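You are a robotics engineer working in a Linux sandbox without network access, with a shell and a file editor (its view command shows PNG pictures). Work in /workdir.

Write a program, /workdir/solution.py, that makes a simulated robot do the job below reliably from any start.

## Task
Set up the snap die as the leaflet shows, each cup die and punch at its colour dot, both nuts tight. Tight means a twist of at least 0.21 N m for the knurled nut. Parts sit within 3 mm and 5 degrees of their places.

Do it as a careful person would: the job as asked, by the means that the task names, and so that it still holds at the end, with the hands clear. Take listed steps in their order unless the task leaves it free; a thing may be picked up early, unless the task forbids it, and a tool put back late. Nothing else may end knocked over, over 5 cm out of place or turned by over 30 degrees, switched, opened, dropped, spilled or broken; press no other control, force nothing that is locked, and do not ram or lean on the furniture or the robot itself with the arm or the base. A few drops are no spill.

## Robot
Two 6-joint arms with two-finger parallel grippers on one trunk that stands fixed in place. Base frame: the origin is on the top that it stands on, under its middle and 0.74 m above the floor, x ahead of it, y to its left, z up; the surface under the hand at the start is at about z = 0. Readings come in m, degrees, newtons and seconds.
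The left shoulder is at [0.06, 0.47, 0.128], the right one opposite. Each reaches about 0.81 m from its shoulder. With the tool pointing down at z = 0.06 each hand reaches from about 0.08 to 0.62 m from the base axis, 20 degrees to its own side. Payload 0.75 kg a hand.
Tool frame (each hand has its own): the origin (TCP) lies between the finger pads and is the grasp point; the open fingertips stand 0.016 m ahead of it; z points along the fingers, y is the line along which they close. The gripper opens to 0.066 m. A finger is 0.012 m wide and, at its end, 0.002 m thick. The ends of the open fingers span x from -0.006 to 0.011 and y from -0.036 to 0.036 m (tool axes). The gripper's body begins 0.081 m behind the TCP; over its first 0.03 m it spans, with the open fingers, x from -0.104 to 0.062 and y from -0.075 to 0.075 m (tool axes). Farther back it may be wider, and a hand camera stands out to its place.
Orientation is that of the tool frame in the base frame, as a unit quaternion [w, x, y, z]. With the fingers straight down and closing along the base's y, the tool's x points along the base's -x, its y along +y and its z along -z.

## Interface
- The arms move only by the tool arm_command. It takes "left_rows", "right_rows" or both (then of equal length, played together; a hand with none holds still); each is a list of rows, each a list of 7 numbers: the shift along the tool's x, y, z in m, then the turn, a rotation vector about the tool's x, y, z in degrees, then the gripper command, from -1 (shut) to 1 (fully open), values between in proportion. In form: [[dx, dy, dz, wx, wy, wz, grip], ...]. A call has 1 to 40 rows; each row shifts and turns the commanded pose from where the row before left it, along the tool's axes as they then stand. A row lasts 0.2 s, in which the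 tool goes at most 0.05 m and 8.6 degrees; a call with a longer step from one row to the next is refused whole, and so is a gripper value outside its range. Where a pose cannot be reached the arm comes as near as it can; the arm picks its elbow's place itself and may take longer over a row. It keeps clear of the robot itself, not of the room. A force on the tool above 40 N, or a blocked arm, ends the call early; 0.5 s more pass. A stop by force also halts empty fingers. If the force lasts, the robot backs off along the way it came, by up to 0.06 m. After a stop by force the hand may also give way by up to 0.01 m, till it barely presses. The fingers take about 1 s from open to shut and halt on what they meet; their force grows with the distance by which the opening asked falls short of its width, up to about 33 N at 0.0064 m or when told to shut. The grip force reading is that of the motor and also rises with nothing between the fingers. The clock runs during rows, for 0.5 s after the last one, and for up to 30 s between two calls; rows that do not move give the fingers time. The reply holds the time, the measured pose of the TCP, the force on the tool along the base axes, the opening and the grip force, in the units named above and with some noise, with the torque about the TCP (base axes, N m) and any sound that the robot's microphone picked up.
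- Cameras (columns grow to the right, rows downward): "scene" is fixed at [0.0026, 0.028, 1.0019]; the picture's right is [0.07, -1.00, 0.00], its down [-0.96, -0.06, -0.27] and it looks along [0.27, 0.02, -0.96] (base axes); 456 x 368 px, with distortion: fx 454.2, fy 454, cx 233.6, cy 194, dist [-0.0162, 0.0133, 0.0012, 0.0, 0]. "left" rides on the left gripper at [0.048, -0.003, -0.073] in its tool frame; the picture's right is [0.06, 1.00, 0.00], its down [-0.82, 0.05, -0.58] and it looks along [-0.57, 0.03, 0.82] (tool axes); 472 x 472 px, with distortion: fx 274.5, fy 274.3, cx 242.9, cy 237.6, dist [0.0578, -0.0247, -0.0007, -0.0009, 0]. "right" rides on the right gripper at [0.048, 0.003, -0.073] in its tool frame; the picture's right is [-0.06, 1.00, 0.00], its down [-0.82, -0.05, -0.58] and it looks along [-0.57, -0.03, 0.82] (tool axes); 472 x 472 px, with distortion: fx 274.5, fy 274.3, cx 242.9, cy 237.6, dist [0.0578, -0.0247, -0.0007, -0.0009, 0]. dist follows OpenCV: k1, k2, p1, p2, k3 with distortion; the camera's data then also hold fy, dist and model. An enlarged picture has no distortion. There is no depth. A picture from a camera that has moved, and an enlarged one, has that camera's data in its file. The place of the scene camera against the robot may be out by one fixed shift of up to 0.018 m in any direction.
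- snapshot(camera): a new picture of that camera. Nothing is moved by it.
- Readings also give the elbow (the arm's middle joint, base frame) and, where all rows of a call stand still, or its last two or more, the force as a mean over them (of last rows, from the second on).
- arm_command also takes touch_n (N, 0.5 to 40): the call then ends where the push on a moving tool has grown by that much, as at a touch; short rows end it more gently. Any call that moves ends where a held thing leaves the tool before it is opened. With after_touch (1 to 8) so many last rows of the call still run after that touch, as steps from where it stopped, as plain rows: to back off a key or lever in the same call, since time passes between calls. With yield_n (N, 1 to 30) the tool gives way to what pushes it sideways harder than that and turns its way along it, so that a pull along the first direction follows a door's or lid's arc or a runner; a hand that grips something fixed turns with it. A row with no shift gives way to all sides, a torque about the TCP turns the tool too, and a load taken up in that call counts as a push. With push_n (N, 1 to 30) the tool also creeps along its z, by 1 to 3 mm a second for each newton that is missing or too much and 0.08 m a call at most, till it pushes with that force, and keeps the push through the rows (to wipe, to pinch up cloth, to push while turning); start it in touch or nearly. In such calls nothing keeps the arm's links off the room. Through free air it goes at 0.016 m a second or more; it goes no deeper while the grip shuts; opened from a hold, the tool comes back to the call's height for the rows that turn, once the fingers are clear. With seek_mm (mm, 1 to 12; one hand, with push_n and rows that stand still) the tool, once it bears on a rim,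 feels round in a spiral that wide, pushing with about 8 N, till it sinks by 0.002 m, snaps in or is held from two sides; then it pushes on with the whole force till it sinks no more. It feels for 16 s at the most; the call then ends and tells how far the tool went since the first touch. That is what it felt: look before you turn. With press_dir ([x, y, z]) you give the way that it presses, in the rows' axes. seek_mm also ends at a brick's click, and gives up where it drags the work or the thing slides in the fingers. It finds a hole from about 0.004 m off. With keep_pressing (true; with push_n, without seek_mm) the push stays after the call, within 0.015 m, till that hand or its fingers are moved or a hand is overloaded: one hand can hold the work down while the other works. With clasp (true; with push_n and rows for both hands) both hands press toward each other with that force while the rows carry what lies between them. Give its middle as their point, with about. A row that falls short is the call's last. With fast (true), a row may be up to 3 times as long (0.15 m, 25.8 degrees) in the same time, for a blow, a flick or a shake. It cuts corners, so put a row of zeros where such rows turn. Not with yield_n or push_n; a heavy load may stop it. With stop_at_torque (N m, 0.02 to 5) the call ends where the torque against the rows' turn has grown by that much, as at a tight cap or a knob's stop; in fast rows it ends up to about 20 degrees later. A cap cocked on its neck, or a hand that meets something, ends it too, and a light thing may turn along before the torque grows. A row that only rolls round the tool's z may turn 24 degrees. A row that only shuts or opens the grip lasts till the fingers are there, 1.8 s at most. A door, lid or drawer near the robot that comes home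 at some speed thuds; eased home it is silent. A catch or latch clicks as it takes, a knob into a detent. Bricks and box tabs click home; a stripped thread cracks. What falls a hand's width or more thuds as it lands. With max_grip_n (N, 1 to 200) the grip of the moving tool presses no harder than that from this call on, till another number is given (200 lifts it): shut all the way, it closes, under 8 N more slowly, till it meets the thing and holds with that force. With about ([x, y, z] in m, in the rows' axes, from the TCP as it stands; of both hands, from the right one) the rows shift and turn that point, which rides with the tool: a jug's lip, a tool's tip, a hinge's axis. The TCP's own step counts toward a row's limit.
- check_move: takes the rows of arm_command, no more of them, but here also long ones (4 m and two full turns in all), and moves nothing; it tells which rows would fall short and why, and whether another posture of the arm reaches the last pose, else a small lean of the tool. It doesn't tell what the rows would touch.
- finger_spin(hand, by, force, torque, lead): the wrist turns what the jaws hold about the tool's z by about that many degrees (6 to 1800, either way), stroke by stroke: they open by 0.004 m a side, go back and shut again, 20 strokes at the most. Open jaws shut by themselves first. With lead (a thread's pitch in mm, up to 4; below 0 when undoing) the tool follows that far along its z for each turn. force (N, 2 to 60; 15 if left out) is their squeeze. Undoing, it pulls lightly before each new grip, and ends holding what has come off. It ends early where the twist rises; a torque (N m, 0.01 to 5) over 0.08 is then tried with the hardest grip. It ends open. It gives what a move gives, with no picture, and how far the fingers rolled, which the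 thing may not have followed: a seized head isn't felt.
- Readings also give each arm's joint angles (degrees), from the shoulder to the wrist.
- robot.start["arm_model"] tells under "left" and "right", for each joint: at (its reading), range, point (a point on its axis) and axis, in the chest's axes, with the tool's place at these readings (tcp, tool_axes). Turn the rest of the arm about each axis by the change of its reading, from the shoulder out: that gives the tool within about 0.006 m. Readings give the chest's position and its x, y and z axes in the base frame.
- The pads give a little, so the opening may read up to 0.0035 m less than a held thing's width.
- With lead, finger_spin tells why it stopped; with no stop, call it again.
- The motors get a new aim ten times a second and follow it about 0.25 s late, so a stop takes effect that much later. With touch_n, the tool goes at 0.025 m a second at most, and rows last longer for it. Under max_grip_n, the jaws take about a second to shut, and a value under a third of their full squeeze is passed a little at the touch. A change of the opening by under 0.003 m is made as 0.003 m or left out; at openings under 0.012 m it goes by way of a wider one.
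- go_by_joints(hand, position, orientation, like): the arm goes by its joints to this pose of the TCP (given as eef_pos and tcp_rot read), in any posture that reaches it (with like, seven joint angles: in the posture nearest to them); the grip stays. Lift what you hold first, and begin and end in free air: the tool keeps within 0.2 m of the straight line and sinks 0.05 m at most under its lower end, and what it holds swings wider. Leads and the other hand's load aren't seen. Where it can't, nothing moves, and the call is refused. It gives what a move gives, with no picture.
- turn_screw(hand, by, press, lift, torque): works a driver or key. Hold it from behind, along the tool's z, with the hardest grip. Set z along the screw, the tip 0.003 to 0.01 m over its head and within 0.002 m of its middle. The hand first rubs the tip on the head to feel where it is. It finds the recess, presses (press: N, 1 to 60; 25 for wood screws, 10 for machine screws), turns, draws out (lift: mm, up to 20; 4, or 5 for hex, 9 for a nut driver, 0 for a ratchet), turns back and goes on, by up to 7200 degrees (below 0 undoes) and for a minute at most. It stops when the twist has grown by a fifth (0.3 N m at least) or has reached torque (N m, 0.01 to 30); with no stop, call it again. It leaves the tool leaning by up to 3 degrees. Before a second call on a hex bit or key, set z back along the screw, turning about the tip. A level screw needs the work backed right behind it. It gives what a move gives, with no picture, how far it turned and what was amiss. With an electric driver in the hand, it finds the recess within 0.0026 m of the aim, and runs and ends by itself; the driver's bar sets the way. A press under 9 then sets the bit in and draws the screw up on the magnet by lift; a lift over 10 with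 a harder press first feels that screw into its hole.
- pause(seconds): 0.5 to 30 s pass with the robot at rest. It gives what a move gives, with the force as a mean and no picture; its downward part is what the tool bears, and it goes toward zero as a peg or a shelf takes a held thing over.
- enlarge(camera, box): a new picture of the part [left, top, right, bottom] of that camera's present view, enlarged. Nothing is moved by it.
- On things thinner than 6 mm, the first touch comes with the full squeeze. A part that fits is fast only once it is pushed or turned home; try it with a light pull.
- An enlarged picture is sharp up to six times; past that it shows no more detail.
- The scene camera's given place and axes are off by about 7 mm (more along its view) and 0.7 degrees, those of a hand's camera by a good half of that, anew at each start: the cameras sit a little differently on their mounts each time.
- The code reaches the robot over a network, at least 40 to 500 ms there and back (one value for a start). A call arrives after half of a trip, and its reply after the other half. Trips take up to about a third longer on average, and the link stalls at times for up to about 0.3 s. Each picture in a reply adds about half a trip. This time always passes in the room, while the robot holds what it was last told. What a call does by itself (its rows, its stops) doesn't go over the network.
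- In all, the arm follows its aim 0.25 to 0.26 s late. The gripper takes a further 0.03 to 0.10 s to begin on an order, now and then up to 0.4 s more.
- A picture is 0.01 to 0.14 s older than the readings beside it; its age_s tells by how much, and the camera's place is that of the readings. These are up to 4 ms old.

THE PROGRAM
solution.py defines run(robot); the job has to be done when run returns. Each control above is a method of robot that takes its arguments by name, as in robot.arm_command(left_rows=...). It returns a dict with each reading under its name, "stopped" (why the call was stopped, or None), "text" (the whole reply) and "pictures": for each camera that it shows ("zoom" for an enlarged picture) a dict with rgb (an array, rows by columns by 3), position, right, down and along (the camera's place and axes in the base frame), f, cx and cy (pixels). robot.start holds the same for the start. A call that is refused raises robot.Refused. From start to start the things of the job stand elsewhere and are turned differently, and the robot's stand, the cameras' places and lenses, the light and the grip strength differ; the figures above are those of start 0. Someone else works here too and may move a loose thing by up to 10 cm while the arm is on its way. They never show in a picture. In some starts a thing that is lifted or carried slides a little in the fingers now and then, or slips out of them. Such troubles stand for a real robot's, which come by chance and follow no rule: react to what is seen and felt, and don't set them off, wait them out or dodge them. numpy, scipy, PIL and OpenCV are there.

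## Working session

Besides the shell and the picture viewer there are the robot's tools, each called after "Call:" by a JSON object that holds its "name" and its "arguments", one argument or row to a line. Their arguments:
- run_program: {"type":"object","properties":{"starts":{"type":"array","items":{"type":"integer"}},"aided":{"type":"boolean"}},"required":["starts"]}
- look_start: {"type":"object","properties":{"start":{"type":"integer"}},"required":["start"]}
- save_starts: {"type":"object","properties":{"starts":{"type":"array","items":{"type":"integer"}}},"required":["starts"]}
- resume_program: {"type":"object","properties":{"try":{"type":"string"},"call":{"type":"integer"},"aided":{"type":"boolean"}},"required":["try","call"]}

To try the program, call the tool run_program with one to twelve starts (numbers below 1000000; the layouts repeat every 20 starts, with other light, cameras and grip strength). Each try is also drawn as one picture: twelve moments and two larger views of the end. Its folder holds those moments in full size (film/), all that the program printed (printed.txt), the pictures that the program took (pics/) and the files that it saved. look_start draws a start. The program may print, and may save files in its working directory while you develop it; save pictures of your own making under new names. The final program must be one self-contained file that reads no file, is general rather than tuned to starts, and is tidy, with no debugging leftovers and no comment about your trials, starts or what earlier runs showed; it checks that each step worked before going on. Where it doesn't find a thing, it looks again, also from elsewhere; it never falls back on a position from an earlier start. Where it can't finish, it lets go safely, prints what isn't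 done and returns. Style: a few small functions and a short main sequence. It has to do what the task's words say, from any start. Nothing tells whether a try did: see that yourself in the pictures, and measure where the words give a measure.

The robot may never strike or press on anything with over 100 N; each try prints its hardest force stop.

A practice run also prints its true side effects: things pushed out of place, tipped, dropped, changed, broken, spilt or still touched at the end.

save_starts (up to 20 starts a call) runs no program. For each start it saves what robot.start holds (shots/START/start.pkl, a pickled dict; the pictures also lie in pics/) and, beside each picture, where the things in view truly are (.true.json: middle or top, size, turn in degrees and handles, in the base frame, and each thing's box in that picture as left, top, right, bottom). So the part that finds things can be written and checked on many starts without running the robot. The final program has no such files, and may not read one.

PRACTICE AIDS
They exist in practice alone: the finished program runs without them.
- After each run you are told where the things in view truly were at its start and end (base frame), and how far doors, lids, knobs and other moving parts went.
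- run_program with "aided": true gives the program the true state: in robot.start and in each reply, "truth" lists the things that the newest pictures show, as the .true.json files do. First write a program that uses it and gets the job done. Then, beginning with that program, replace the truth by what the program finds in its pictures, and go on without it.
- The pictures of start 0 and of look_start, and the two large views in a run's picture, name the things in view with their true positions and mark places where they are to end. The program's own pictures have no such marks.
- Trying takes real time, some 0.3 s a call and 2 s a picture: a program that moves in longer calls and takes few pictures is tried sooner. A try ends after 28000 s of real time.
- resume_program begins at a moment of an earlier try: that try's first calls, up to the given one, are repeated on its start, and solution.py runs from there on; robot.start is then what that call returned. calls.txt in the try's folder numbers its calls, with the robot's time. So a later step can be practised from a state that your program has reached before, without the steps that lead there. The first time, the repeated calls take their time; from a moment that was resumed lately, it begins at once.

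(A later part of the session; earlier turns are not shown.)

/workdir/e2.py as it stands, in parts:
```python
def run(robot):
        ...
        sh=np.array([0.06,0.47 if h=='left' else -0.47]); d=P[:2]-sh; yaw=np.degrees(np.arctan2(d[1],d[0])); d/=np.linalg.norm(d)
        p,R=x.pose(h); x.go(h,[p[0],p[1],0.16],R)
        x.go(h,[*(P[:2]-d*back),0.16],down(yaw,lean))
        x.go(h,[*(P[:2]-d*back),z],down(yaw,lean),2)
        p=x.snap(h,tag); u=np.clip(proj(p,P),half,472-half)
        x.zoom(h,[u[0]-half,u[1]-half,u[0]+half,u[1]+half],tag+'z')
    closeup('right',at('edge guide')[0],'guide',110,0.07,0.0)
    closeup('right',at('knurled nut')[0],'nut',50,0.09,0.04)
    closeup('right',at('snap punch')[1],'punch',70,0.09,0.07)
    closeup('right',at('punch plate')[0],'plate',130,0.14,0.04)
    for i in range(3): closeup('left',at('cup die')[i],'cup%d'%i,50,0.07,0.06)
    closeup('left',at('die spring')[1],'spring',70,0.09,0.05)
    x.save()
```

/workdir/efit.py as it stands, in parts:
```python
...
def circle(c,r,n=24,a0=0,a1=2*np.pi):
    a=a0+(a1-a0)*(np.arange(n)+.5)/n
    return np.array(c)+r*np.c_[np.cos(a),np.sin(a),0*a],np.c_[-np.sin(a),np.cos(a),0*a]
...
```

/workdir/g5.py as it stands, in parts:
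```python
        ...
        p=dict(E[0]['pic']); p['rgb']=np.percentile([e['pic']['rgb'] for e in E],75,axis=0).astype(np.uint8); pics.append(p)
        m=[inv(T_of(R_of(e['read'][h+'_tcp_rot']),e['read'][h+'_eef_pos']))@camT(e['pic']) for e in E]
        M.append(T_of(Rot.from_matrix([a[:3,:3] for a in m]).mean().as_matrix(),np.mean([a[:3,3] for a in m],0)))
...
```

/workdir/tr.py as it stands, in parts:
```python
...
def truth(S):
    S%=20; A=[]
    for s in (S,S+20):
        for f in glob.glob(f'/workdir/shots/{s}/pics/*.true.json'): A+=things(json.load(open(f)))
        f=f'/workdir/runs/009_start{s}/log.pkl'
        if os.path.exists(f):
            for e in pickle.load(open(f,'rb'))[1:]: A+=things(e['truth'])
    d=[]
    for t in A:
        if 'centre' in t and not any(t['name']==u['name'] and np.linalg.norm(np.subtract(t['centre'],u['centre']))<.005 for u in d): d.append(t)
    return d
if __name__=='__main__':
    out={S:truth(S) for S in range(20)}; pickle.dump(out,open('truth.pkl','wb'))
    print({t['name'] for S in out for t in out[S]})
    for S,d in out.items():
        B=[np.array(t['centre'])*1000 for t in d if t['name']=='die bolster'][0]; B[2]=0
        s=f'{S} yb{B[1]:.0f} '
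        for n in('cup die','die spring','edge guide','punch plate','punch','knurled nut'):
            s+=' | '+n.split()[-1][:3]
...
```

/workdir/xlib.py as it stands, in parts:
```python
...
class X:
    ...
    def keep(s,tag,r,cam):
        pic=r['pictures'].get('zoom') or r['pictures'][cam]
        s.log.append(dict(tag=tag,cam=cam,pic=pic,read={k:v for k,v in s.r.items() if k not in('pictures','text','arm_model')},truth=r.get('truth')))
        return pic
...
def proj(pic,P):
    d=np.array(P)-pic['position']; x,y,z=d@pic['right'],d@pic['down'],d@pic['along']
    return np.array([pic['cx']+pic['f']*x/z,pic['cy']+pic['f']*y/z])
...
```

View /workdir/v/a.png

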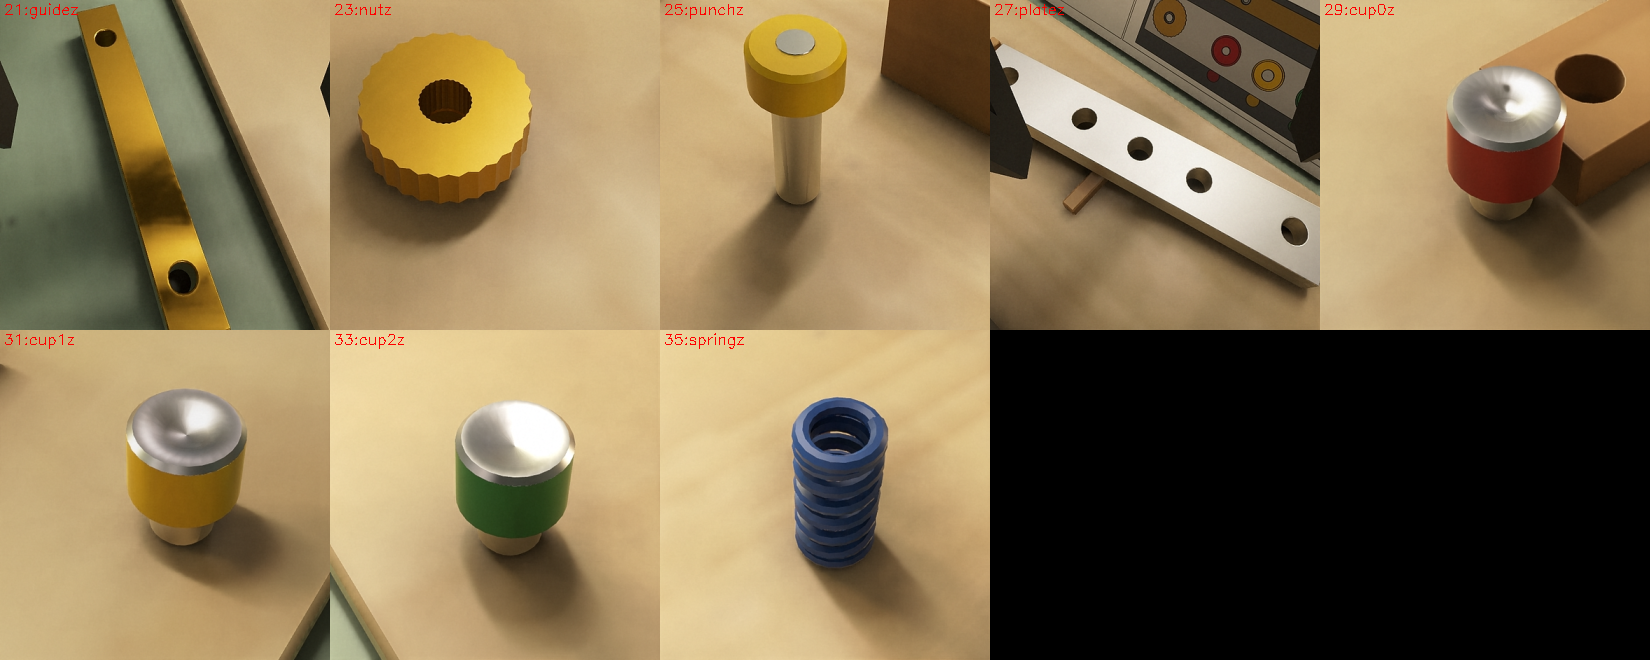

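```bash
cd /workdir; df -h . | tail -1; du -sh runs; mkdir -p src; cat > src/a_shapes.py <<'E'
"""Sets up the snap die: cup dies, edge guide, springs, punch plate, punches and nuts.

Lengths are in mm and angles in degrees. The world frame lies on the table under the middle of
the bolster, x away from the robot, y to its left. A pose is a 4 x 4 matrix.
"""
from collections import namedtuple
from itertools import product

import cv2
import numpy as np
from numpy.linalg import inv, norm
from scipy.optimize import least_squares
from scipy.spatial.transform import Rotation


# ---------------------------------------------------------------- poses

def pose_of(axes, place):
    pose = np.eye(4)
    pose[:3, :3], pose[:3, 3] = axes, place
    return pose


def motion(amounts):
    """The pose for a shift and a rotation vector, six numbers in all."""
    return pose_of(cv2.Rodrigues(np.radians(np.array(amounts[3:], float)))[0], amounts[:3])


def amounts_of(pose):
    return np.r_[pose[:3, 3], Rotation.from_matrix(pose[:3, :3]).as_rotvec(degrees=True)]


def shift(x=0, y=0, z=0):
    return pose_of(np.eye(3), (x, y, z))


def turn(x=0, y=0, z=0):
    return motion((0, 0, 0, x, y, z))


def apply(pose, points):
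    return np.asarray(points, float) @ pose[:3, :3].T + pose[:3, 3]


def gap(pose, goal):
    """The shift and the turn, along the world's axes, that bring pose to goal."""
    return amounts_of(pose_of(goal[:3, :3] @ pose[:3, :3].T, goal[:3, 3] - pose[:3, 3]))


def moved(pose, amounts):
    return pose_of(motion(amounts)[:3, :3] @ pose[:3, :3], pose[:3, 3] + amounts[:3])


def slant(pose):
    """The angle between the pose's z and the vertical."""
    return np.degrees(np.arccos(np.clip(pose[2, 2], -1, 1)))


def hand_pose(place, heading, lean=0):
    """Fingers down, the camera looking along heading, the tips leaning that way by lean."""
    return shift(*place) @ turn(z=heading) @ turn(y=180 - lean)


# ---------------------------------------------------------------- shapes

class Solid:
    """An upright cylinder (one radius) or box (two half widths). A flat one is a hole or a mark."""

    def __init__(self, paint, size, bottom, top=None, x=0, y=0):
        top = bottom if top is None else top
        self.paint, self.round, self.flat = paint, np.isscalar(size), top == bottom
        self.middle = np.array([x, y, (bottom + top) / 2])
        self.half = np.r_[np.ones(2) * size, max((top - bottom) / 2, .05)]

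    def outline(self, eye):
        """Points on the edges that could show from eye, and the edges' directions."""
        wide, long, high = self.half
        lines, pieces = [], []
        if self.round:
            angle = np.linspace(0, 2 * np.pi, int(8 + 2.4 * wide), endpoint=False)
            ring = np.c_[np.cos(angle), np.sin(angle), 0 * angle]
            pieces = [(wide * ring + (0, 0, z), np.cross(ring, (0, 0, 1)))
                      for z in ([0] if self.flat else [high, -high])]
            x, y, _ = eye - self.middle
            spread = np.arccos(min(1, wide / max(np.hypot(x, y), 1e-6)))
            if spread > 0 and high > 1:
                lines = [(np.array([wide * np.cos(a), wide * np.sin(a), 0]), 2)
                         for a in np.arctan2(y, x) + np.array([spread, -spread])]
        else:
            lines = [(np.roll((0, a, b), axis) * self.half, axis)
                     for axis, a, b in product(range(3), (1, -1), (1, -1))]
        for middle, axis in lines:
            count = int(max(2, min(self.half[axis] * .7, 10 + self.half[axis] * .2)))
            along = np.tile(np.eye(3)[axis], (count, 1))
            steps = (np.arange(count)[:, None] + .5) / count * 2 - 1
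            pieces.append((middle + along * steps * self.half[axis], along))
        return self.middle + np.vstack([p for p, _ in pieces]), np.vstack([d for _, d in pieces])

    def entry(self, eye, rays, margin=0):
        """How many ray lengths from eye each ray enters the solid; infinite where it misses."""
        start, half = eye - self.middle, self.half + margin
        with np.errstate(divide="ignore", invalid="ignore"):
            one, two = (-half - start) / rays, (half - start) / rays
            near, far = np.minimum(one, two), np.maximum(one, two)
            if self.round:
                a, b = (rays[:, :2] ** 2).sum(1), rays[:, :2] @ start[:2]
                root = np.sqrt(b * b - a * (start[:2] @ start[:2] - half[0] ** 2))
                near[:, 0], far[:, 0] = (-b - root) / a, (-b + root) / a
            near, far = near.max(1), far.min(1)
            return np.where((near < far) & (near > 0), near, np.inf)

    def distance(self, points):
        offset = np.abs(points - self.middle)
        if self.round:
            offset[..., 0], offset[..., 1] = np.hypot(offset[..., 0], offset[..., 1]), 0
        offset -= self.half
        return norm(np.maximum(offset, 0), axis=-1) + np.minimum(offset.max(-1), 0)

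    def shifted(self, place):
        x, y, z = self.middle + place
        high = 0 if self.flat else self.half[2]
        return Solid(self.paint, self.half[0] if self.round else self.half[:2], z - high, z + high, x, y)


def holes(radius, heights, places, x=0):
    return [Solid("dark", radius, z, x=x, y=y) for z in heights for y in places]


BOARD_TOP, BOLSTER_TOP, PLATE_TOP, POST_TOP = 9, 31, 92, 106
DIE_X, DOT_X, PIN_X = -8, -29, 28
DIE_YS, POST_YS, PIN_YS = (34, 0, -34), (85, -85), (38, -38)

BOLSTER = ([Solid("grey", (40, 105), BOARD_TOP, BOLSTER_TOP)]
           + holes(6.3, [BOLSTER_TOP], DIE_YS, DIE_X)
           + [Solid("dot", 5, BOLSTER_TOP, x=DOT_X, y=y) for y in DIE_YS]
           + [Solid("steel", 3, BOLSTER_TOP, 42, PIN_X, y) for y in PIN_YS]
           + [Solid("steel", 6, BOLSTER_TOP, PLATE_TOP, DIE_X, y) for y in POST_YS]
           + [Solid("steel", 4, PLATE_TOP, POST_TOP - .5, DIE_X, y) for y in POST_YS])


def solids_of(kind, colour):
    """A part standing on the origin, a bar lying along y. The first solid is the one to grip."""
    return {
        "cup die": [Solid(colour, 10, 11, 24), Solid("steel", 6, .5, 11), Solid("lid", 9.8, 24.2)],
        "punch": [Solid(colour, 11, 39, 49), Solid("steel", 6, .5, 39), Solid("lid", 4, 50.2)],
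        "spring": [Solid(colour, 9.9, .5, 44.5)] + holes(6.8, (.4, 44.6), [0]),
        "nut": [Solid(colour, 14.2, 4, 14), Solid(colour, 8, 0, 4)] + holes(4.45, (0, 14), [0]),
        "edge guide": [Solid(colour, (7, 52), 0, 14)] + holes(3.65, (0, 14), PIN_YS),
        "punch plate": [Solid(colour, (18, 102), 0, 16)] + holes(6.5, (0, 16), DIE_YS + POST_YS),
    }[kind]


def hidden(points, eye, solids, margin=-.3):
    """Which points lie behind one of the solids."""
    behind = np.zeros(len(points), bool)
    for solid in solids:
        if not solid.flat:
            behind |= solid.entry(eye, points - eye, margin) < 1
    return behind


E
cat > src/b_view.py <<'E'
# ---------------------------------------------------------------- pictures

def finger_edges(opening):
    """For each finger, the corners of its outline as the hand's camera sees it (tool frame)."""
    corners = np.array([[24, 32.6, -60], [8.1, 2.4, 16], [8.1, 0, 16], [-1.5, 0, 16], [-27.3, 6.6, -60]])
    return [(corners + (0, opening / 2, 0)) * (1, side, 1) for side in (1, -1)]


class View:
    """A hand camera's picture, freed of distortion, with the camera's pose in the world."""

    def __init__(self, picture, camera):
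        self.camera, self.covers = camera, []
        self.focus = np.array([picture["f"], picture["fy"]])
        self.centre = np.array([picture["cx"], picture["cy"]])
        self.size = np.array(picture["rgb"].shape[1::-1])
        lens = np.vstack([np.c_[np.diag(self.focus), self.centre], (0, 0, 1)])
        source, _ = cv2.initUndistortRectifyMap(lens, np.array(picture["dist"], float), None, lens,
                                                tuple(self.size), cv2.CV_32FC2)
        rgb = cv2.remap(np.float32(picture["rgb"]), source, None, cv2.INTER_CUBIC, None, cv2.BORDER_REPLICATE)
        self.rgb = cv2.GaussianBlur(np.clip(rgb, 0, 255), (0, 0), .8)
        self.tones = np.log(self.rgb + 25)
        self.free = np.uint8(((source > 2) & (source < self.size - 3)).all(2))

    def pixels(self, points):
        seen = apply(inv(self.camera), points)
        return self.centre + self.focus * seen[..., :2] / np.maximum(seen[..., 2:], 1e-3)

    def rays(self, pixels):
        flat = (np.asarray(pixels, float) - self.centre) / self.focus
        return np.concatenate([flat, np.ones(flat.shape[:-1] + (1,))], -1) @ self.camera[:3, :3].T

    def point_at(self, pixel, height):
        """Where the ray through the pixel passes this height."""
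        ray, eye = self.rays(pixel), self.camera[:3, 3]
        return eye + ray * (height - eye[2]) / min(ray[2], -1e-3)

    def mask_fingers(self, tool, opening):
        fingers = np.zeros_like(self.free)
        for corners, x in zip(finger_edges(opening), (2000, -2000)):
            outline = np.vstack([self.pixels(apply(tool, corners)), (x, 2000)])
            cv2.fillPoly(fingers, [np.int32(outline.round())], 1)
        self.free &= 1 - cv2.dilate(fingers, np.ones((7, 7), np.uint8))

    def shows(self, points):
        """Which points are in the picture and behind neither a finger nor a known cover."""
        clear = sample(self.free, self.pixels(points)[None])[0] > 0
        for solids, pose in self.covers:
            back = inv(pose)
            clear &= ~hidden(apply(back, points), apply(back, self.camera[:3, 3]), solids, 1)
        return clear

    def nearest_edges(self, pixels, normals, reach):
        """The offset along each normal to the strongest edge nearby, and that edge's strength."""
        steps = np.arange(-reach - 1, reach + 1.1, .5)
        lines = pixels[:, None] + steps[:, None] * normals[:, None]
        along = (normals[:, ::-1] * (1, -1))[:, None]
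        profile = sum(sample(self.tones, lines + k * along) for k in (-1, 0, 1)) / 3
        slope = norm(profile[:, 2:] - profile[:, :-2], axis=2)
        before, here, after, steps = slope[:, :-2], slope[:, 1:-1], slope[:, 2:], steps[2:-2]
        peaks = np.where((here >= before) & (here >= after), here, 0)
        best = np.arange(len(pixels)), (peaks * np.exp(-(steps / reach) ** 2)).argmax(1)
        bend = np.minimum(before[best] - 2 * here[best] + after[best], -1e-9)
        return steps[best[1]] + np.clip(.25 * (before[best] - after[best]) / bend, -.5, .5), peaks[best]


def sample(image, pixels):
    return cv2.remap(image, np.float32(np.clip(pixels, -99, 9999)), None, cv2.INTER_LINEAR)


def visible_edges(view, solids, pose):
    eye = apply(inv(pose), view.camera[:3, 3])
    points, directions = map(np.vstack, zip(*(solid.outline(eye) for solid in solids if solid.paint != "lid")))
    clear = ~hidden(points, eye, solids) & view.shows(apply(pose, points))
    return points[clear], directions[clear]


def edge_equations(view, points, directions, pose, reach):
    """For each edge point: how its pixel moves as pose does, how far off it is, how strong the edge is."""
    places = apply(pose, points)
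    pixels = view.pixels(places)
    tangents = view.pixels(places + .01 * directions @ pose[:3, :3].T) - pixels
    normals = tangents[:, ::-1] * (1, -1) / (norm(tangents, axis=1, keepdims=True) + 1e-12)
    depth = apply(inv(view.camera), places)[:, 2:]
    slope = np.c_[normals * view.focus, -(normals * (pixels - view.centre)).sum(1)] / depth
    slope = slope @ view.camera[:3, :3].T @ pose[:3, :3]
    return np.c_[slope, np.radians(np.cross(points, slope))], *view.nearest_edges(pixels, normals, reach)


Fit = namedtuple("Fit", "pose information share count")


def fit_edges(views, solids, pose, doubt, reaches=(7, 5, 3, 2, 2), edges=visible_edges):
    """Moves pose, which is good to about doubt along and about its own axes, onto the edges in the views."""
    first, prior = pose, np.diag(1 / np.square(doubt))
    for reach in reaches:
        found = [(view, *edges(view, solids, pose)) for view in views]
        found = [edge_equations(*entry, pose, reach) for entry in found if len(entry[1])]
        if not found:
            return Fit(first, np.zeros((6, 6)), 0, 0)
        slopes, offsets, strengths = map(np.concatenate, zip(*found))
        trust, strayed, step = np.clip(strengths / .06 - .25, 0, 1), amounts_of(inv(first) @ pose), np.zeros(6)
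        for width in np.array([1, .5, .3, .25, .25]) * reach:
            weights = trust / (1 + ((offsets - slopes @ step) / width) ** 2) / max(1, width) ** 2
            information = slopes.T @ (slopes * weights[:, None])
            step = np.linalg.solve(information + prior, slopes.T @ (weights * offsets) - prior @ strayed)
        pose = pose @ motion(step)
    met = trust * np.exp(-(offsets - slopes @ step) ** 2)
    return Fit(pose, information, met.mean(), met.sum())


def spot_maps(tones):
    """How much each millimetre of a top view looks like a dark hole and like a colour dot."""
    soft = cv2.GaussianBlur(tones, (0, 0), 1)
    middle = cv2.GaussianBlur(tones, (0, 0), 1.8)
    steps = np.array([middle - np.roll(soft, (round(9 * np.cos(a)), round(9 * np.sin(a))), (0, 1))
                      for a in np.arange(8) * np.pi / 4])
    spots = [np.clip((steps @ np.float32(mix)).min(0), 0, .5)
             for mix in ((-.33, -.33, -.33), (1, -1, 0), (-1, 1, 0), (0, 1, -1))]
    return [cv2.dilate(cv2.GaussianBlur(spot, (0, 0), 1.5), np.ones((3, 3)))
            for spot in (spots[0], np.max(spots[1:], 0))]


def search_bolster(view):
    """Looks over a wide patch for the three holes and dots, then fits the bolster's edges."""
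    grid = np.stack(np.meshgrid(np.arange(-130, 131), np.arange(-200, 201), [BOLSTER_TOP], indexing="ij"), -1)
    pixels = view.pixels(grid[:, :, 0])
    hole, dot = spot_maps(sample(view.tones, pixels))
    marks = np.array([(x, y, BOLSTER_TOP) for x in (DIE_X, DOT_X) for y in DIE_YS], float)
    trials = []
    for yaw, deep, wide in product(range(-12, 13, 3), (.9, 1, 1.1), (.88, .94, 1, 1.06, 1.12)):
        cells = np.int32(apply(turn(z=yaw), marks * (deep, wide, 1))[:, :2].round())
        score = sum(np.roll(spots, -cell, (0, 1)) for spots, cell in zip([hole] * 3 + [dot] * 3, cells))
        trials.append((score.max(), (cells + np.unravel_index(score.argmax(), score.shape)) % score.shape))
    cells = max(trials, key=lambda trial: trial[0])[1]
    rough, seen = shift(*(grid[(*cells[1], 0)] - marks[1])), pixels[tuple(cells.T)]
    step = least_squares(lambda x: np.r_[(view.pixels(apply(rough @ motion(x), marks)) - seen).ravel(),
                                         x / np.repeat((20, 3.5), 3)], np.zeros(6), loss="soft_l1").x
    tilts = [shift(z=BOLSTER_TOP) @ turn(x, y) @ shift(z=-BOLSTER_TOP)
             for x, y in ((0, 0), (3, 0), (-3, 0), (0, 3), (0, -3))]
    return max((fit_edges([view], BOLSTER, rough @ motion(step) @ tilt, np.repeat((30, 8), 3), (8, 5, 3, 2, 2, 2))
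                for tilt in tilts), key=lambda fit: fit.count)


def fit_fingers(pictures, mount, opening):
    """The camera's true pose in the tool frame, from the dark fingers that stay put in all its pictures."""
    view = View(dict(pictures[0], rgb=np.max([picture["rgb"] for picture in pictures], 0)), mount)
    points, directions, inward = [], [], []
    for corners in finger_edges(opening):
        for a, b, part, count in ((1, 0, .36, 16), (2, 3, 1, 8), (3, 4, .47, 16)):
            line = corners[b] - corners[a]
            points.append(corners[a] + np.outer((np.arange(count) + .5) / count * part, line))
            directions.append(np.tile(line / norm(line), (count, 1)))
            across = (view.pixels(corners[a] + .2 * line) - view.pixels(corners[a]))[::-1] * (1, -1)
            across *= np.sign(across @ (view.pixels(corners.mean(0)) - view.pixels(corners[a]))) / norm(across)
            inward.append(np.tile(across, (count, 1)))
    points, directions, inward = map(np.vstack, (points, directions, inward))
    offsets = np.array(list(product(np.arange(-14, 14.1), repeat=3)))
    pixels, light = view.pixels(points + offsets[:, None]), view.tones.mean(2)
    contrast = np.clip(sample(light, pixels - 3 * inward) - sample(light, pixels + 3 * inward), -.3, .5).mean(1)
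    fit = fit_edges([view], None, shift(*offsets[contrast.argmax()]), np.repeat((5, .1), 3), (4, 3, 2, 2),
                    lambda *_: (points, directions))
    return inv(fit.pose) @ mount if fit.share > .5 else mount


E
cat > src/c_model.py <<'E'
# ---------------------------------------------------------------- the arm's geometry

UPPER_ARM, UPPER_ARM_BEND, FOREARM, HAND = 305.94, 11.31, 300, 200
JOINT_LOW, JOINT_HIGH = (-150, -60, 24, -110, 12, -168), (150, 67, 165, 110, 123, 168)


def joints_for(shoulder, reading):
    """The six joint angles for a tool pose in the base frame, elbow up; None beyond the arm's length."""
    x, y, z = wrist = reading[:3, 3] - HAND * reading[:3, 2] - shoulder
    cosine = (wrist @ wrist - UPPER_ARM ** 2 - FOREARM ** 2) / (2 * UPPER_ARM * FOREARM)
    if abs(cosine) > 1:
        return None
    elbow, waist = np.arccos(cosine), np.arctan2(y, x)
    upper = np.arctan2(np.hypot(x, y), z) - np.arctan2(FOREARM * np.sin(elbow), UPPER_ARM + FOREARM * cosine)
    hand = (turn(y=-np.degrees(upper + elbow)) @ turn(z=-np.degrees(waist)) @ reading)[:3, :3]
    angles = waist, upper, elbow, np.arctan2(hand[1, 2], hand[0, 2]), np.arccos(hand[2, 2]), \
        np.arctan2(hand[2, 1], -hand[2, 0])
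    return np.degrees(angles) + (0, -UPPER_ARM_BEND, UPPER_ARM_BEND, 0, 0, 0)


def links_for(shoulder, angles):
    """The frame of each joint and, last, that of the tool."""
    frames, frame = [], shift(*shoulder)
    links = (0, 0, 0), (60, 0, 300), (0, 0, 200), (0, 0, 100), (0, 0, 100), (0, 0, 100)
    for angle, axis, link in zip(angles, "zyyzyz", links):
        frames.append(frame)
        frame = frame @ turn(**{axis: angle}) @ shift(*link)
    return np.array(frames + [frame])


class Calibration:
    """Turns the arm's readings into true world poses. It learns from views of the bolster how far the
    joints are offset, how they sag, how the hand sits on the wrist and where the robot stands."""

    DOUBT = np.r_[1.5, 1.5, 1.5, 3, 1.5, 1.5,  .3, .3, 1.5, 1.5,  .5, .5, .5, .4, .4, .4,  15, 100, 3, .3, .3, 1]
    BOLSTER_AHEAD = 315

    def __init__(self, shoulder):
        self.shoulder, self.errors, self.sightings = shoulder, np.zeros(len(self.DOUBT)), []

    def levers(self, reading):
        """How the tool moves for each unit of each of the joints' errors."""
        angles = joints_for(self.shoulder, reading)
        if angles is None:
            return np.zeros((6, 10))
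        frames = links_for(self.shoulder, angles)
        places, axes = frames[:6, :3, 3], frames[range(6), :3, (2, 1, 1, 2, 1, 2)]
        masses = np.array([0, .8, .6, .4, .3, .7])[:, None]
        middles = (places + np.vstack([places[1:], places[5:]])) / 2
        torques = [np.cross((masses * (middles - places[j]))[j:].sum(0), (0, 0, -.0098)) @ axes[j] for j in range(6)]
        levers = np.vstack([np.radians(np.cross(axes, self.shoulder * 0 - places)).T, axes.T])
        return np.c_[levers, (levers * torques)[:, 1:5]], places

    def true_pose(self, reading, errors=None, chain=None):
        errors = self.errors if errors is None else errors
        places, axes, torques = chain or self.chain(reading)
        pose = shift(-self.BOLSTER_AHEAD) @ motion(errors[16:])
        for place, axis, angle in zip(places, axes, errors[:6] + torques * np.r_[0, errors[6:10], 0]):
            rotation = cv2.Rodrigues(axis * np.radians(angle))[0]
            pose = pose @ pose_of(rotation, place - rotation @ place)
        return pose @ reading @ motion(errors[10:16])

    def chain(self, reading):
        """Each joint's place, axis and the torque of the arm's weight on it."""
        angles = joints_for(self.shoulder, reading)
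        frames = links_for(self.shoulder, (0, 60, 30, 0, 60, 0) if angles is None else angles)
        places, axes = frames[:6, :3, 3], frames[range(6), :3, (2, 1, 1, 2, 1, 2)]
        middles = (places + np.vstack([places[1:], places[5:]])) / 2
        weights = np.array([0, .8, .6, .4, .3, .7])[:, None] * .0098
        moments = np.array([(weights * (middles - places[j]))[j:].sum(0) for j in range(6)])
        return places, axes, moments[:, 0] * axes[:, 1] - moments[:, 1] * axes[:, 0]

    def reading_for(self, pose):
        reading = inv(motion(self.errors[16:])) @ shift(self.BOLSTER_AHEAD) @ pose
        for _ in range(3):
            reading = reading @ inv(self.true_pose(reading)) @ pose
        return reading

    def learn(self, reading, pose, information):
        """Takes in one more sighting: at this reading the tool was seen to stand at pose."""
        spread = inv(information + np.eye(6) * 1e-4) + np.diag(np.repeat((.5, .15), 3) ** 2)
        self.sightings.append((reading, self.chain(reading), inv(pose), np.linalg.cholesky(inv(spread)).T))

        def misfit(scaled):
            return np.concatenate([scaled] + [
                weight @ amounts_of(self.true_pose(read, scaled * self.DOUBT, chain) @ back)
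                for read, chain, back, weight in self.sightings])

        self.errors = self.DOUBT * least_squares(misfit, self.errors / self.DOUBT, loss="soft_l1", f_scale=2,
                                                 max_nfev=8).x


E
python - <<'E'
import re
s=open('/workdir/src/c_model.py').read()
a=s.index('    def levers'); b=s.index('    def true_pose')
open('/workdir/src/c_model.py','w').write(s[:a]+s[b:])
E
cat > t1.py <<'E'
import pickle,glob,time,sys
for f in 'a_shapes b_view c_model'.split(): exec(open(f'/workdir/src/{f}.py').read())
np.set_printoptions(precision=2,suppress=True,linewidth=170)
def cam(p):
    u,_,v=np.linalg.svd(np.array([p['right'],p['down'],p['along']],float).T); return pose_of(u@v,np.array(p['position'])*1000)
def rd(r,h): return pose_of(Rotation.from_quat(np.roll(r[h+'_tcp_rot'],-1)).as_matrix(),np.array(r[h+'_eef_pos'])*1000)
if __name__=='__main__':
  DS={}
  for s in (0,2,3,4,6,8,9,11,14,15,18,21):
    L=pickle.load(open(f'runs/009_start{s}/log.pkl','rb')); st=L[0]['start']; DS[s]=[]
    for h,sg in(('left',1),('right',-1)):
        t0=time.time(); E=[e for e in L[1:] if e['cam']==h]
        given=inv(rd(st,h))@cam(st['pictures'][h]); mount=fit_fingers([st['pictures'][h]]+[e['pic'] for e in E[:4]],given,66)
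        C=Calibration(np.array([60,470*sg,128.])); o=[]; obs=[]
        for e in E[:4]:
            r=cam(e['pic'])@inv(given); tool=C.true_pose(r); v=View(e['pic'],tool@mount); v.mask_fingers(tool,66)
            f=search_bolster(v); o.append('%.2f/%d'%(f.share,f.count)); 
            if f.share>.4: C.learn(r,inv(f.pose)@tool,f.information); obs.append((r,inv(f.pose)@tool))
        res=np.array([amounts_of(C.true_pose(r)@inv(p)) for r,p in obs]); ex=[]
        for e in E:
            r=cam(e['pic'])@inv(given); tool=C.true_pose(r); v=View(e['pic'],tool@mount); v.mask_fingers(tool,66)
            f=fit_edges([v],BOLSTER,np.eye(4),np.repeat((4,1),3))
            if e['tag']=='sur': ex.append('%.1f(%.1f)'%(norm(f.pose[:3,3]),f.share))
            DS[s].append(dict(h=h,pic=e['pic'],tool=tool,mount=mount,fix=f.pose,share=f.share,count=f.count))
        print(s,h[0],(mount-given)[:3,3],*o,abs(res).max(0),*ex,'%.0fs'%(time.time()-t0))
  pickle.dump(DS,open('ds.pkl','wb'))
E
python t1.py
```

```text
/dev/vda        252G  2.0G   80G   3% /
442M	runs
0 l [-5.28  0.38  3.71] 0.58/320 0.65/353 0.60/296 0.68/249 [0.46 0.55 0.81 0.32 0.42 0.06] 1.4(0.7) 2.2(0.7) 4.2(0.6) 6.3(0.6) 1s
0 r [3.53 1.57 2.05] 0.62/320 0.63/338 0.69/346 0.71/300 [0.2  0.17 0.13 0.09 0.15 0.12] 0.4(0.7) 1.7(0.6) 4.0(0.7) 5.3(0.7) 1s
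2 l [4.09 2.61 0.92] 0.66/366 0.69/358 0.72/369 0.75/301 [0.49 0.46 0.45 0.22 0.43 0.08] 0.4(0.7) 1.6(0.7) 5.5(0.7) 7.2(0.7) 1s
2 r [-6.91  1.83  7.66] 0.64/354 0.65/346 0.64/314 0.70/233 [0.05 0.17 0.47 0.19 0.2  0.07] 1.1(0.6) 0.9(0.6) 4.9(0.7) 3.2(0.7) 1s
3 l [-3.24  0.02 -2.85] 0.62/339 0.63/335 0.62/313 0.69/254 [0.34 0.61 0.45 0.35 0.26 0.13] 0.5(0.7) 1.0(0.7) 2.6(0.7) 5.1(0.6) 1s
3 r [-1.03  1.95  4.22] 0.61/337 0.58/313 0.63/319 0.61/213 [0.2  0.35 0.47 0.27 0.43 0.06] 1.1(0.6) 1.9(0.7) 2.5(0.7) 3.8(0.7) 1s
4 l [-4.99  0.48  3.99] 0.61/316 0.65/349 0.62/309 0.70/248 [0.3  0.34 0.55 0.29 0.38 0.11] 1.1(0.7) 0.4(0.7) 4.3(0.6) 3.7(0.7) 1s
4 r [-1.7  -1.78 -0.38] 0.63/351 0.64/346 0.63/322 0.67/212 [0.31 0.31 0.56 0.27 0.09 0.09] 0.4(0.6) 1.8(0.7) 2.5(0.8) 2.8(0.7) 1s
6 l [-3.45  7.05 -4.35] 0.72/398 0.72/378 0.71/365 0.79/271 [0.43 0.48 0.68 0.2  0.28 0.13] 1.1(0.7) 1.5(0.8) 4.0(0.7) 0.9(0.7) 1s
6 r [-3.81  2.36  9.67] 0.67/367 0.65/354 0.68/321 0.72/261 [0.27 0.11 0.39 0.16 0.41 0.08] 0.6(0.6) 1.7(0.7) 5.6(0.7) 2.3(0.7) 1s
8 l [-1.48  3.5   2.44] 0.62/344 0.65/343 0.64/305 0.68/268 [0.38 0.15 0.47 0.23 0.3  0.09] 0.7(0.7) 1.1(0.7) 6.0(0.6) 3.2(0.7) 1s
8 r [-4.67 -1.36  7.57] 0.65/361 0.62/335 0.66/325 0.61/222 [0.24 0.3  0.56 0.45 0.38 0.09] 1.1(0.7) 1.8(0.8) 1.2(0.7) 6.3(0.7) 1s
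9 l [-3.22  4.91  1.44] 0.62/342 0.67/350 0.65/317 0.72/266 [0.26 0.32 0.63 0.13 0.25 0.12] 0.5(0.7) 0.5(0.7) 2.4(0.6) 5.9(0.7) 1s
9 r [ 0.15  1.32 -0.82] 0.60/329 0.57/304 0.63/311 0.63/220 [0.16 0.17 0.49 0.09 0.29 0.09] 1.9(0.6) 0.4(0.6) 1.1(0.7) 5.7(0.7) 1s
11 l [0.08 0.91 4.56] 0.64/337 0.65/358 0.65/330 0.65/231 [0.25 0.26 0.9  0.27 0.4  0.12] 1.1(0.7) 0.5(0.7) 2.1(0.7) 2.0(0.7) 1s
11 r [-2.82  2.32  4.99] 0.68/374 0.63/338 0.68/329 0.72/256 [0.16 0.13 0.26 0.25 0.25 0.06] 1.4(0.6) 1.4(0.7) 2.4(0.7) 3.3(0.7) 1s
14 l [ 3.03 -0.17 -2.77] 0.68/374 0.69/352 0.70/357 0.73/296 [1.71 1.35 0.69 0.25 0.21 0.16] 1.1(0.7) 2.2(0.8) 4.9(0.7) 3.4(0.7) 1s
14 r [ 6.71 -1.86 -9.25] 0.67/367 0.63/325 0.68/349 0.65/248 [0.63 0.36 0.72 0.22 0.55 0.1 ] 1.1(0.7) 3.1(0.8) 3.1(0.7) 6.2(0.6) 1s
15 l [-1.13 -1.03  0.64] 0.62/332 0.65/330 0.63/305 0.67/269 [0.25 0.44 0.76 0.27 0.07 0.11] 0.3(0.7) 1.6(0.7) 7.8(0.7) 6.2(0.7) 1s
15 r [-7.88  0.64  5.27] 0.67/367 0.66/351 0.67/321 0.73/247 [0.07 0.33 0.52 0.1  0.26 0.05] 1.0(0.7) 1.9(0.7) 3.0(0.7) 5.1(0.7) 1s
18 l [-3.45 -2.06  2.56] 0.62/332 0.65/347 0.63/322 0.68/234 [0.21 0.17 0.71 0.25 0.51 0.1 ] 1.5(0.7) 0.7(0.7) 4.5(0.7) 2.8(0.7) 1s
18 r [-0.66 -0.23 -2.89] 0.69/376 0.69/357 0.72/353 0.72/263 [0.21 0.19 0.42 0.18 0.25 0.1 ] 0.5(0.6) 1.9(0.7) 2.1(0.7) 3.2(0.7) 1s
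21 l [-0.07 -2.45 -1.17] 0.71/377 0.74/392 0.72/367 0.80/284 [0.4  0.63 0.76 0.21 0.09 0.08] 1.9(0.7) 1.1(0.8) 1.4(0.8) 4.1(0.7) 1s
21 r [ 0.24 -1.27  3.17] 0.58/321 0.56/294 0.56/286 0.55/195 [0.44 0.13 0.52 0.15 1.92 0.19] 3.1(0.6) 3.0(0.7) 2.1(0.7) 4.5(0.7) 1s
```

```bash
cd /workdir; cat > dv.py <<'E'
# dev drawing helpers (exec after the sources)
def overlay(view,items,scale=3,box=None,pad=12,size=None):
    im=cv2.resize(np.uint8(view.rgb[...,::-1]),None,fx=scale,fy=scale,interpolation=cv2.INTER_CUBIC); U=[]
    for k,(solids,pose) in enumerate(items):
        P,_=visible_edges(view,solids,pose)
        if not len(P): continue
        u=view.pixels(apply(pose,P)); U.append(u)
        for p in u: cv2.circle(im,tuple(np.int32(((p+.5)*scale-.5)*16)),14,[(255,0,255),(255,255,0),(0,0,255)][k%3],-1,cv2.LINE_AA,4)
    if box is None and U:
        U=np.vstack(U); c=(U.min(0)+U.max(0))/2; r=(U.max(0)-U.min(0)).max()/2+pad; box=[*(c-r),*(c+r)]
    if box is not None:
        x0,y0,x1,y1=np.int32(np.array(box)*scale); b=400*scale
        im=cv2.copyMakeBorder(im,b,b,b,b,cv2.BORDER_CONSTANT)[y0+b:y1+b,x0+b:x1+b]
    im=im[::-1,::-1].copy()
    return cv2.resize(im,(size,size),interpolation=cv2.INTER_AREA) if size else im
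def sheet(ims,cols,name):
    ims=list(ims)
    while len(ims)%cols: ims.append(ims[0]*0)
    cv2.imwrite(name,np.vstack([np.hstack(ims[i:i+cols]) for i in range(0,len(ims),cols)]))
def dsview(d,fix=True):
    tool=(inv(d['fix']) if fix and d['share']>.45 else np.eye(4))@d['tool']; v=View(d['pic'],tool@d['mount']); v.mask_fingers(tool,66); return v
E
cat > t2.py <<'E'
from t1 import *
exec(open('dv.py').read())
DS=pickle.load(open('ds.pkl','rb'))
sheet([overlay(dsview(DS[6][i]),[(BOLSTER,np.eye(4))],4,size=900) for i in (1,2)],2,'v/a.png')
# rectified medians
def top(z,box):
    g=np.stack(np.meshgrid(np.arange(box[1],box[0],-.5),np.arange(box[3],box[2],-.5),[z],indexing='ij'),-1)[:,:,0]; A=[]
    for s in DS:
        for d in DS[s]:
            v=dsview(d); u=v.pixels(g); im=sample(v.rgb,u); ok=(sample(v.free,u)>0)&(norm(g-v.camera[:3,3],axis=2)<400)
            im[~ok]=np.nan; A.append(im.astype(np.float16))
    return np.uint8(np.nan_to_num(np.nanmedian(np.float32(A),0)))[...,::-1]
import warnings; warnings.simplefilter('ignore')
def grid(im,box):
    im=cv2.resize(im,None,fx=2,fy=2,interpolation=cv2.INTER_CUBIC)
    for x in range(-200,260,10):
        for y in range(-420,420,10):
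            p=(int((box[3]-y)*4),int((box[1]-x)*4)); cv2.circle(im,p,1,(255,0,0),-1)
            if x%50==0 and y%50==0: cv2.putText(im,f'{x},{y}',p,0,.4,(200,0,0),1)
    return im
ims=[grid(top(z,b),b) for z,b in((24,(-60,0,150,300)),(49,(40,100,-330,-180)),(17,(80,140,-75,75)),(17,(40,100,170,320)))]
sheet(ims,2,'v/b.png')
E
python t2.py
```

```text
(no output)
```

View /workdir/v/a.png

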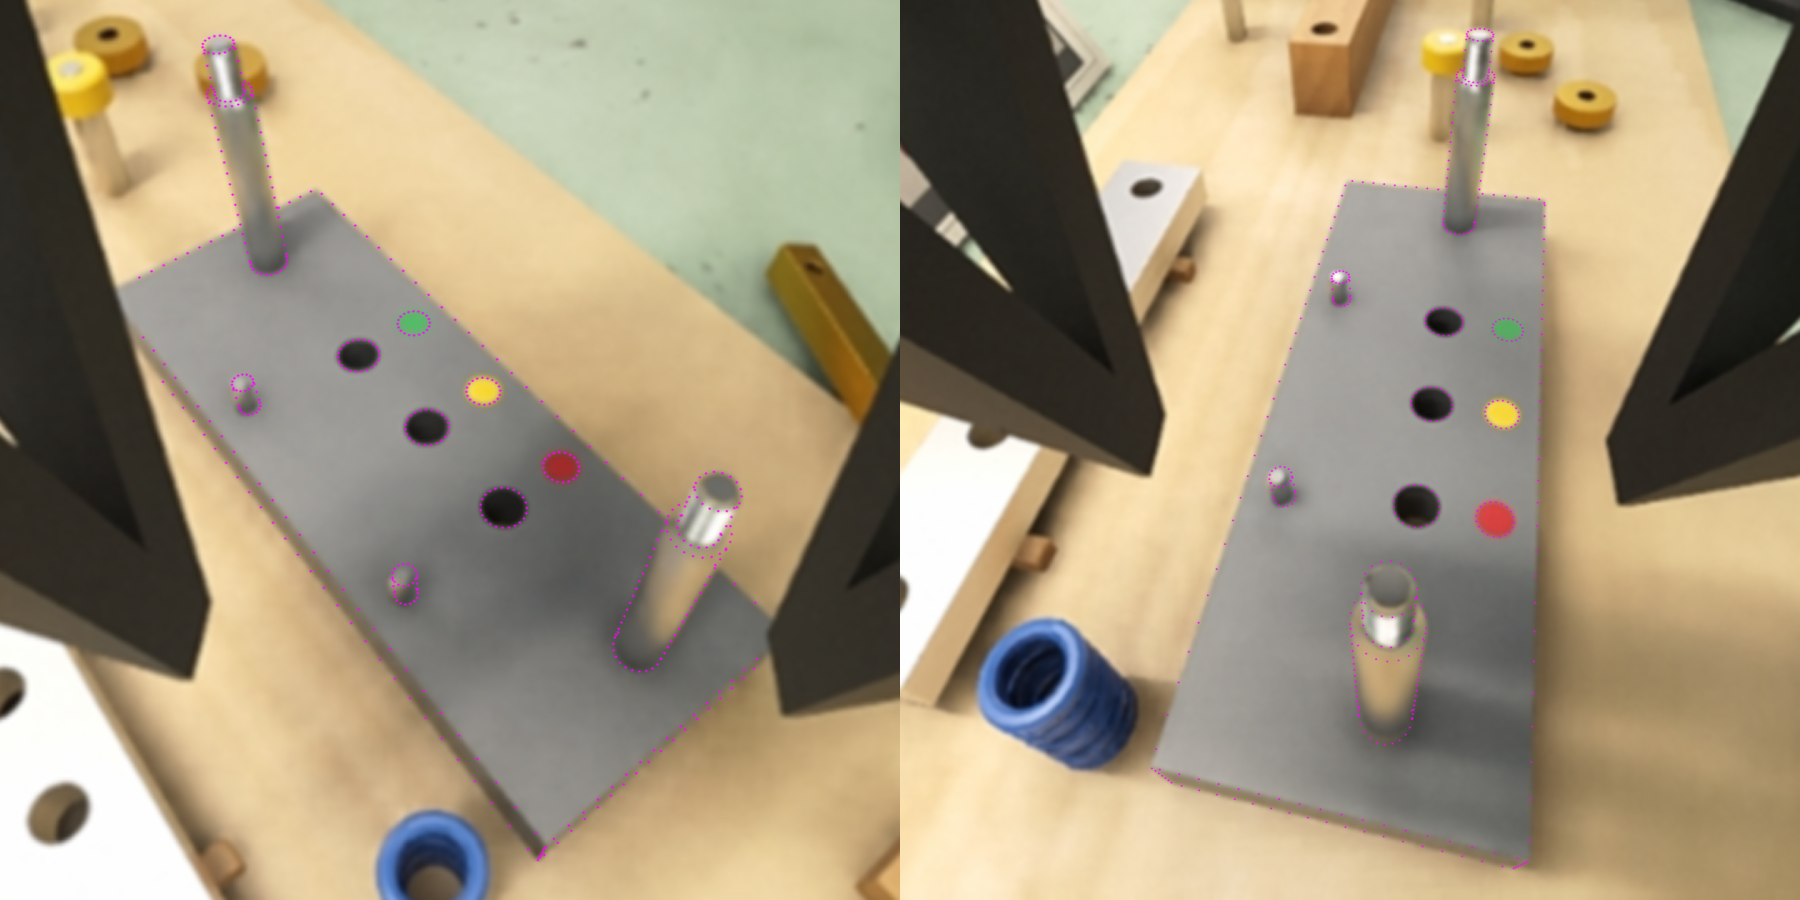

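View /workdir/v/b.png

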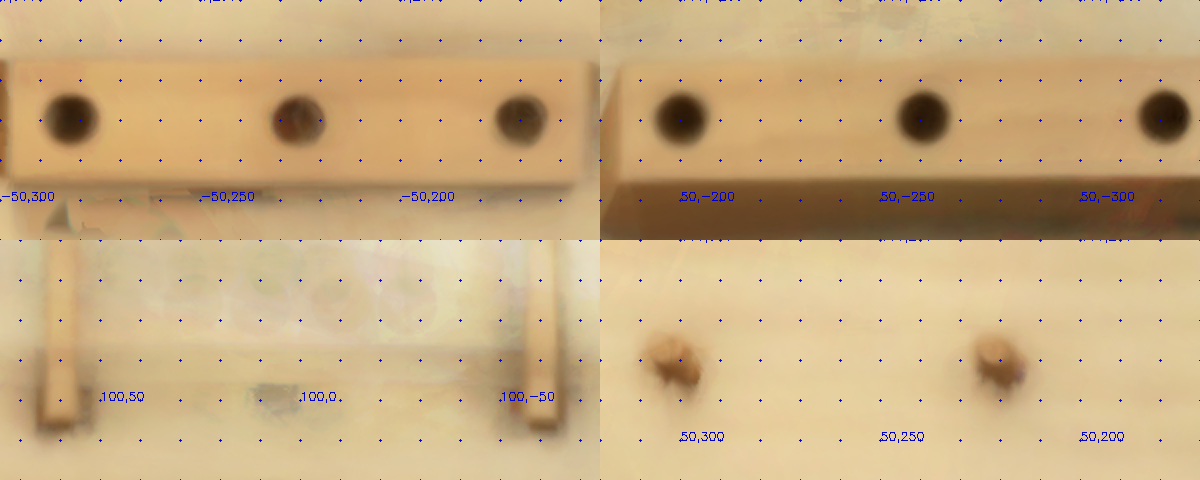

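```bash
cd /workdir; cat > t3.py <<'E'
from t1 import *
exec(open('dv.py').read())
DS=pickle.load(open('ds.pkl','rb')); TR=pickle.load(open('truth.pkl','rb'))
for s in (8,6,15):
    V=[dsview(DS[s][i]) for i in (3,4,11,12)]; best=[]
    for x0 in range(190,225,2):
        for lean in range(0,50,2):
            g=np.stack(np.meshgrid(np.arange(20,120.,2),np.arange(-120,120.,2),indexing='ij'),-1)
            P=np.dstack([x0+g[...,0]*np.tan(np.radians(lean)),g[...,1],g[...,0]]); c=[]
            A=[(sample(v.tones.mean(2),v.pixels(P)),sample(v.free,v.pixels(P))>0) for v in V]
            for i in range(4):
                for j in range(i):
                    m=A[i][1]&A[j][1]
                    if m.sum()>500: c.append(np.corrcoef(A[i][0][m],A[j][0][m])[0,1])
            best.append((np.mean(c),x0,lean))
    print(sorted(best)[-3:])
# colour statistics
from collections import defaultdict
S=defaultdict(list)
for s in DS:
    T=TR[s%20]; B=[np.array(t['centre'])*1000 for t in T if t['name']=='die bolster'][0]; B[2]=0
    for h in('left','right'):
        V=[dsview(d) for d in DS[s] if d['h']==h]
        P=np.array([[x,y,31] for x in(10,15,35) for y in(-60,-20,0,20,60)],float)
        G=np.array([np.median(sample(v.rgb,v.pixels(P)[None])[0][v.shows(P)],0) for v in V[:4]]); g=np.median(G/G.mean(1,keepdims=True),0)
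        if s in(0,2,3): print(s,h,G.round().tolist())
        for v in V:
            def put(n,P):
                P=np.array(P,float).reshape(-1,3); P=P[v.shows(P)&(norm(P-v.camera[:3,3],axis=1)<300)]
                if len(P): S[n]+=list(sample(v.rgb,v.pixels(P)[None])[0]/g)
            for k,y in enumerate(DIE_YS): put('dot%d'%k,[DOT_X,y,31])
            put('grey',P); put('wood',[[x,y,9] for x in(-60,55,170) for y in(-100,0,100)]); put('table',[[x,y,0] for x in(-180,-220) for y in(-200,0,200)])
            put('rack',[[-30,200,23],[-30,250,23],[70,-230,49],[70,-290,49]]); put('rackside',[[70,-230,30],[70,-290,30],[70,-260,20]])
            for name in('cup die','snap punch','knurled nut','die spring','edge guide','punch plate'):
                for k,t in enumerate(sorted([t for t in T if t['name']==name],key=lambda t:t['centre'][1])):
                    c=np.array(t['centre'])*1000-B; d=v.camera[:3,3]-c; d[2]=0; d/=norm(d); a=turn(z=t['yaw'])[:3,0]
                    if t['tilt']>20: continue
                    if name=='cup die': put('cup%d'%k,c+10*d+[0,0,5]); put('lid',c+[0,0,12])
                    if name=='snap punch': put('punch%d'%k,c+7*d+[0,0,25]); put('punch%d'%k,c+11*d+[0,0,19])
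                    if name=='knurled nut': put('nut',[c+9*d+[0,0,7],c-9*d+[0,0,7],c+14*d+[0,0,2]])
                    if name=='die spring': put('spring',[c,c+[0,0,10],c-[0,0,10]])
                    if name=='edge guide': put('guide',[c+a*k for k in(-25,-10,10,25)])
                    if name=='punch plate': put('plate',[c+a*k+[0,0,8] for k in(-60,-17,17,60)])
for n,a in S.items():
    a=np.float32(a); hsv=cv2.cvtColor(a[None],cv2.COLOR_RGB2HSV)[0]; hsv[:,0]=(hsv[:,0]+60)%360-60; q=[3,15,50,85,97]
    print('%-8s %4d'%(n,len(a)),'H',np.percentile(hsv[:,0],q).round(),'S',np.percentile(hsv[:,1],q),'V',np.percentile(hsv[:,2],q).round())
E
python t3.py
```

```text
[(np.float64(0.9677343678798547), 206, 30), (np.float64(0.9687640131954155), 208, 30), (np.float64(0.9723570098254427), 210, 28)]
[(np.float64(0.9612693359672283), 204, 30), (np.float64(0.9631384141645987), 206, 30), (np.float64(0.9636242791991135), 208, 28)]
[(np.float64(0.9828583335280823), 198, 28), (np.float64(0.9855899564408005), 200, 28), (np.float64(0.9862791330898703), 196, 30)]
0 left [[165.0, 161.0, 154.0], [138.0, 135.0, 130.0], [147.0, 144.0, 138.0], [150.0, 146.0, 139.0]]
0 right [[169.0, 165.0, 160.0], [157.0, 155.0, 151.0], [156.0, 154.0, 148.0], [166.0, 164.0, 157.0]]
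2 left [[173.0, 158.0, 146.0], [163.0, 149.0, 137.0], [175.0, 159.0, 147.0], [159.0, 144.0, 132.0]]
2 right [[139.0, 137.0, 132.0], [129.0, 126.0, 120.0], [144.0, 141.0, 134.0], [151.0, 148.0, 141.0]]
3 left [[171.0, 164.0, 160.0], [159.0, 153.0, 152.0], [157.0, 152.0, 151.0], [152.0, 148.0, 146.0]]
3 right [[161.0, 174.0, 181.0], [153.0, 166.0, 174.0], [161.0, 174.0, 182.0], [161.0, 173.0, 181.0]]
dot0       86 H [-1. -0.  0.  1.  1.] S [0.62 0.65 0.7  0.74 0.77] V [121. 140. 192. 214. 234.]
dot1       86 H [48. 50. 51. 53. 56.] S [0.55 0.63 0.77 0.82 0.85] V [183. 207. 222. 243. 258.]
dot2       85 H [128. 130. 131. 133. 134.] S [0.38 0.46 0.53 0.59 0.61] V [120. 141. 158. 180. 198.]
grey     1386 H [-39.   9.  97. 216. 276.] S [0.   0.   0.01 0.01 0.02] V [ 97. 120. 140. 160. 178.]
wood      439 H [35. 36. 39. 42. 46.] S [0.15 0.24 0.31 0.36 0.4 ] V [125. 167. 200. 225. 244.]
spring    142 H [ 29. 220. 222. 225. 232.] S [0.29 0.39 0.49 0.58 0.65] V [ 20.  39.  86. 154. 202.]
rack      115 H [31. 33. 35. 37. 39.] S [0.35 0.39 0.45 0.49 0.53] V [166. 188. 205. 228. 240.]
plate     168 H [  6.  37. 191. 219. 252.] S [0.   0.01 0.03 0.06 0.13] V [168. 196. 235. 252. 260.]
lid        65 H [  8.  30.  59. 196. 213.] S [0.01 0.01 0.03 0.05 0.07] V [ 94. 126. 171. 213. 238.]
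table      34 H [ 90.  93.  98. 101. 105.] S [0.08 0.09 0.11 0.13 0.16] V [129. 170. 187. 220. 227.]
cup0       32 H [37. 38. 42. 47. 49.] S [0.29 0.59 0.72 0.86 0.93] V [107. 119. 151. 181. 194.]
cup1       18 H [ 6.  7. 10. 13. 22.] S [0.42 0.46 0.58 0.77 0.8 ] V [ 84.  92. 111. 138. 143.]
cup2       19 H [ 71.  89. 108. 115. 116.] S [0.23 0.31 0.49 0.54 0.56] V [ 87.  89. 105. 126. 141.]
rackside   67 H [31. 32. 34. 36. 37.] S [0.36 0.4  0.45 0.49 0.51] V [169. 184. 198. 225. 234.]
punch1     27 H [ 94. 109. 119. 131. 132.] S [0.31 0.38 0.54 0.57 0.59] V [ 65.  79. 102. 160. 190.]
nut       143 H [31. 35. 41. 53. 82.] S [0.05 0.15 0.76 0.84 0.89] V [ 93. 119. 158. 247. 260.]
guide      79 H [39. 40. 42. 46. 69.] S [0.11 0.72 0.78 0.81 0.85] V [ 72.  91. 140. 219. 245.]
punch2     73 H [39. 40. 45. 51. 53.] S [0.38 0.54 0.72 0.87 0.9 ] V [113. 136. 179. 234. 250.]
punch0     32 H [-0.  1.  4.  9. 19.] S [0.37 0.48 0.62 0.79 0.82] V [ 75. 106. 142. 207. 227.]
```

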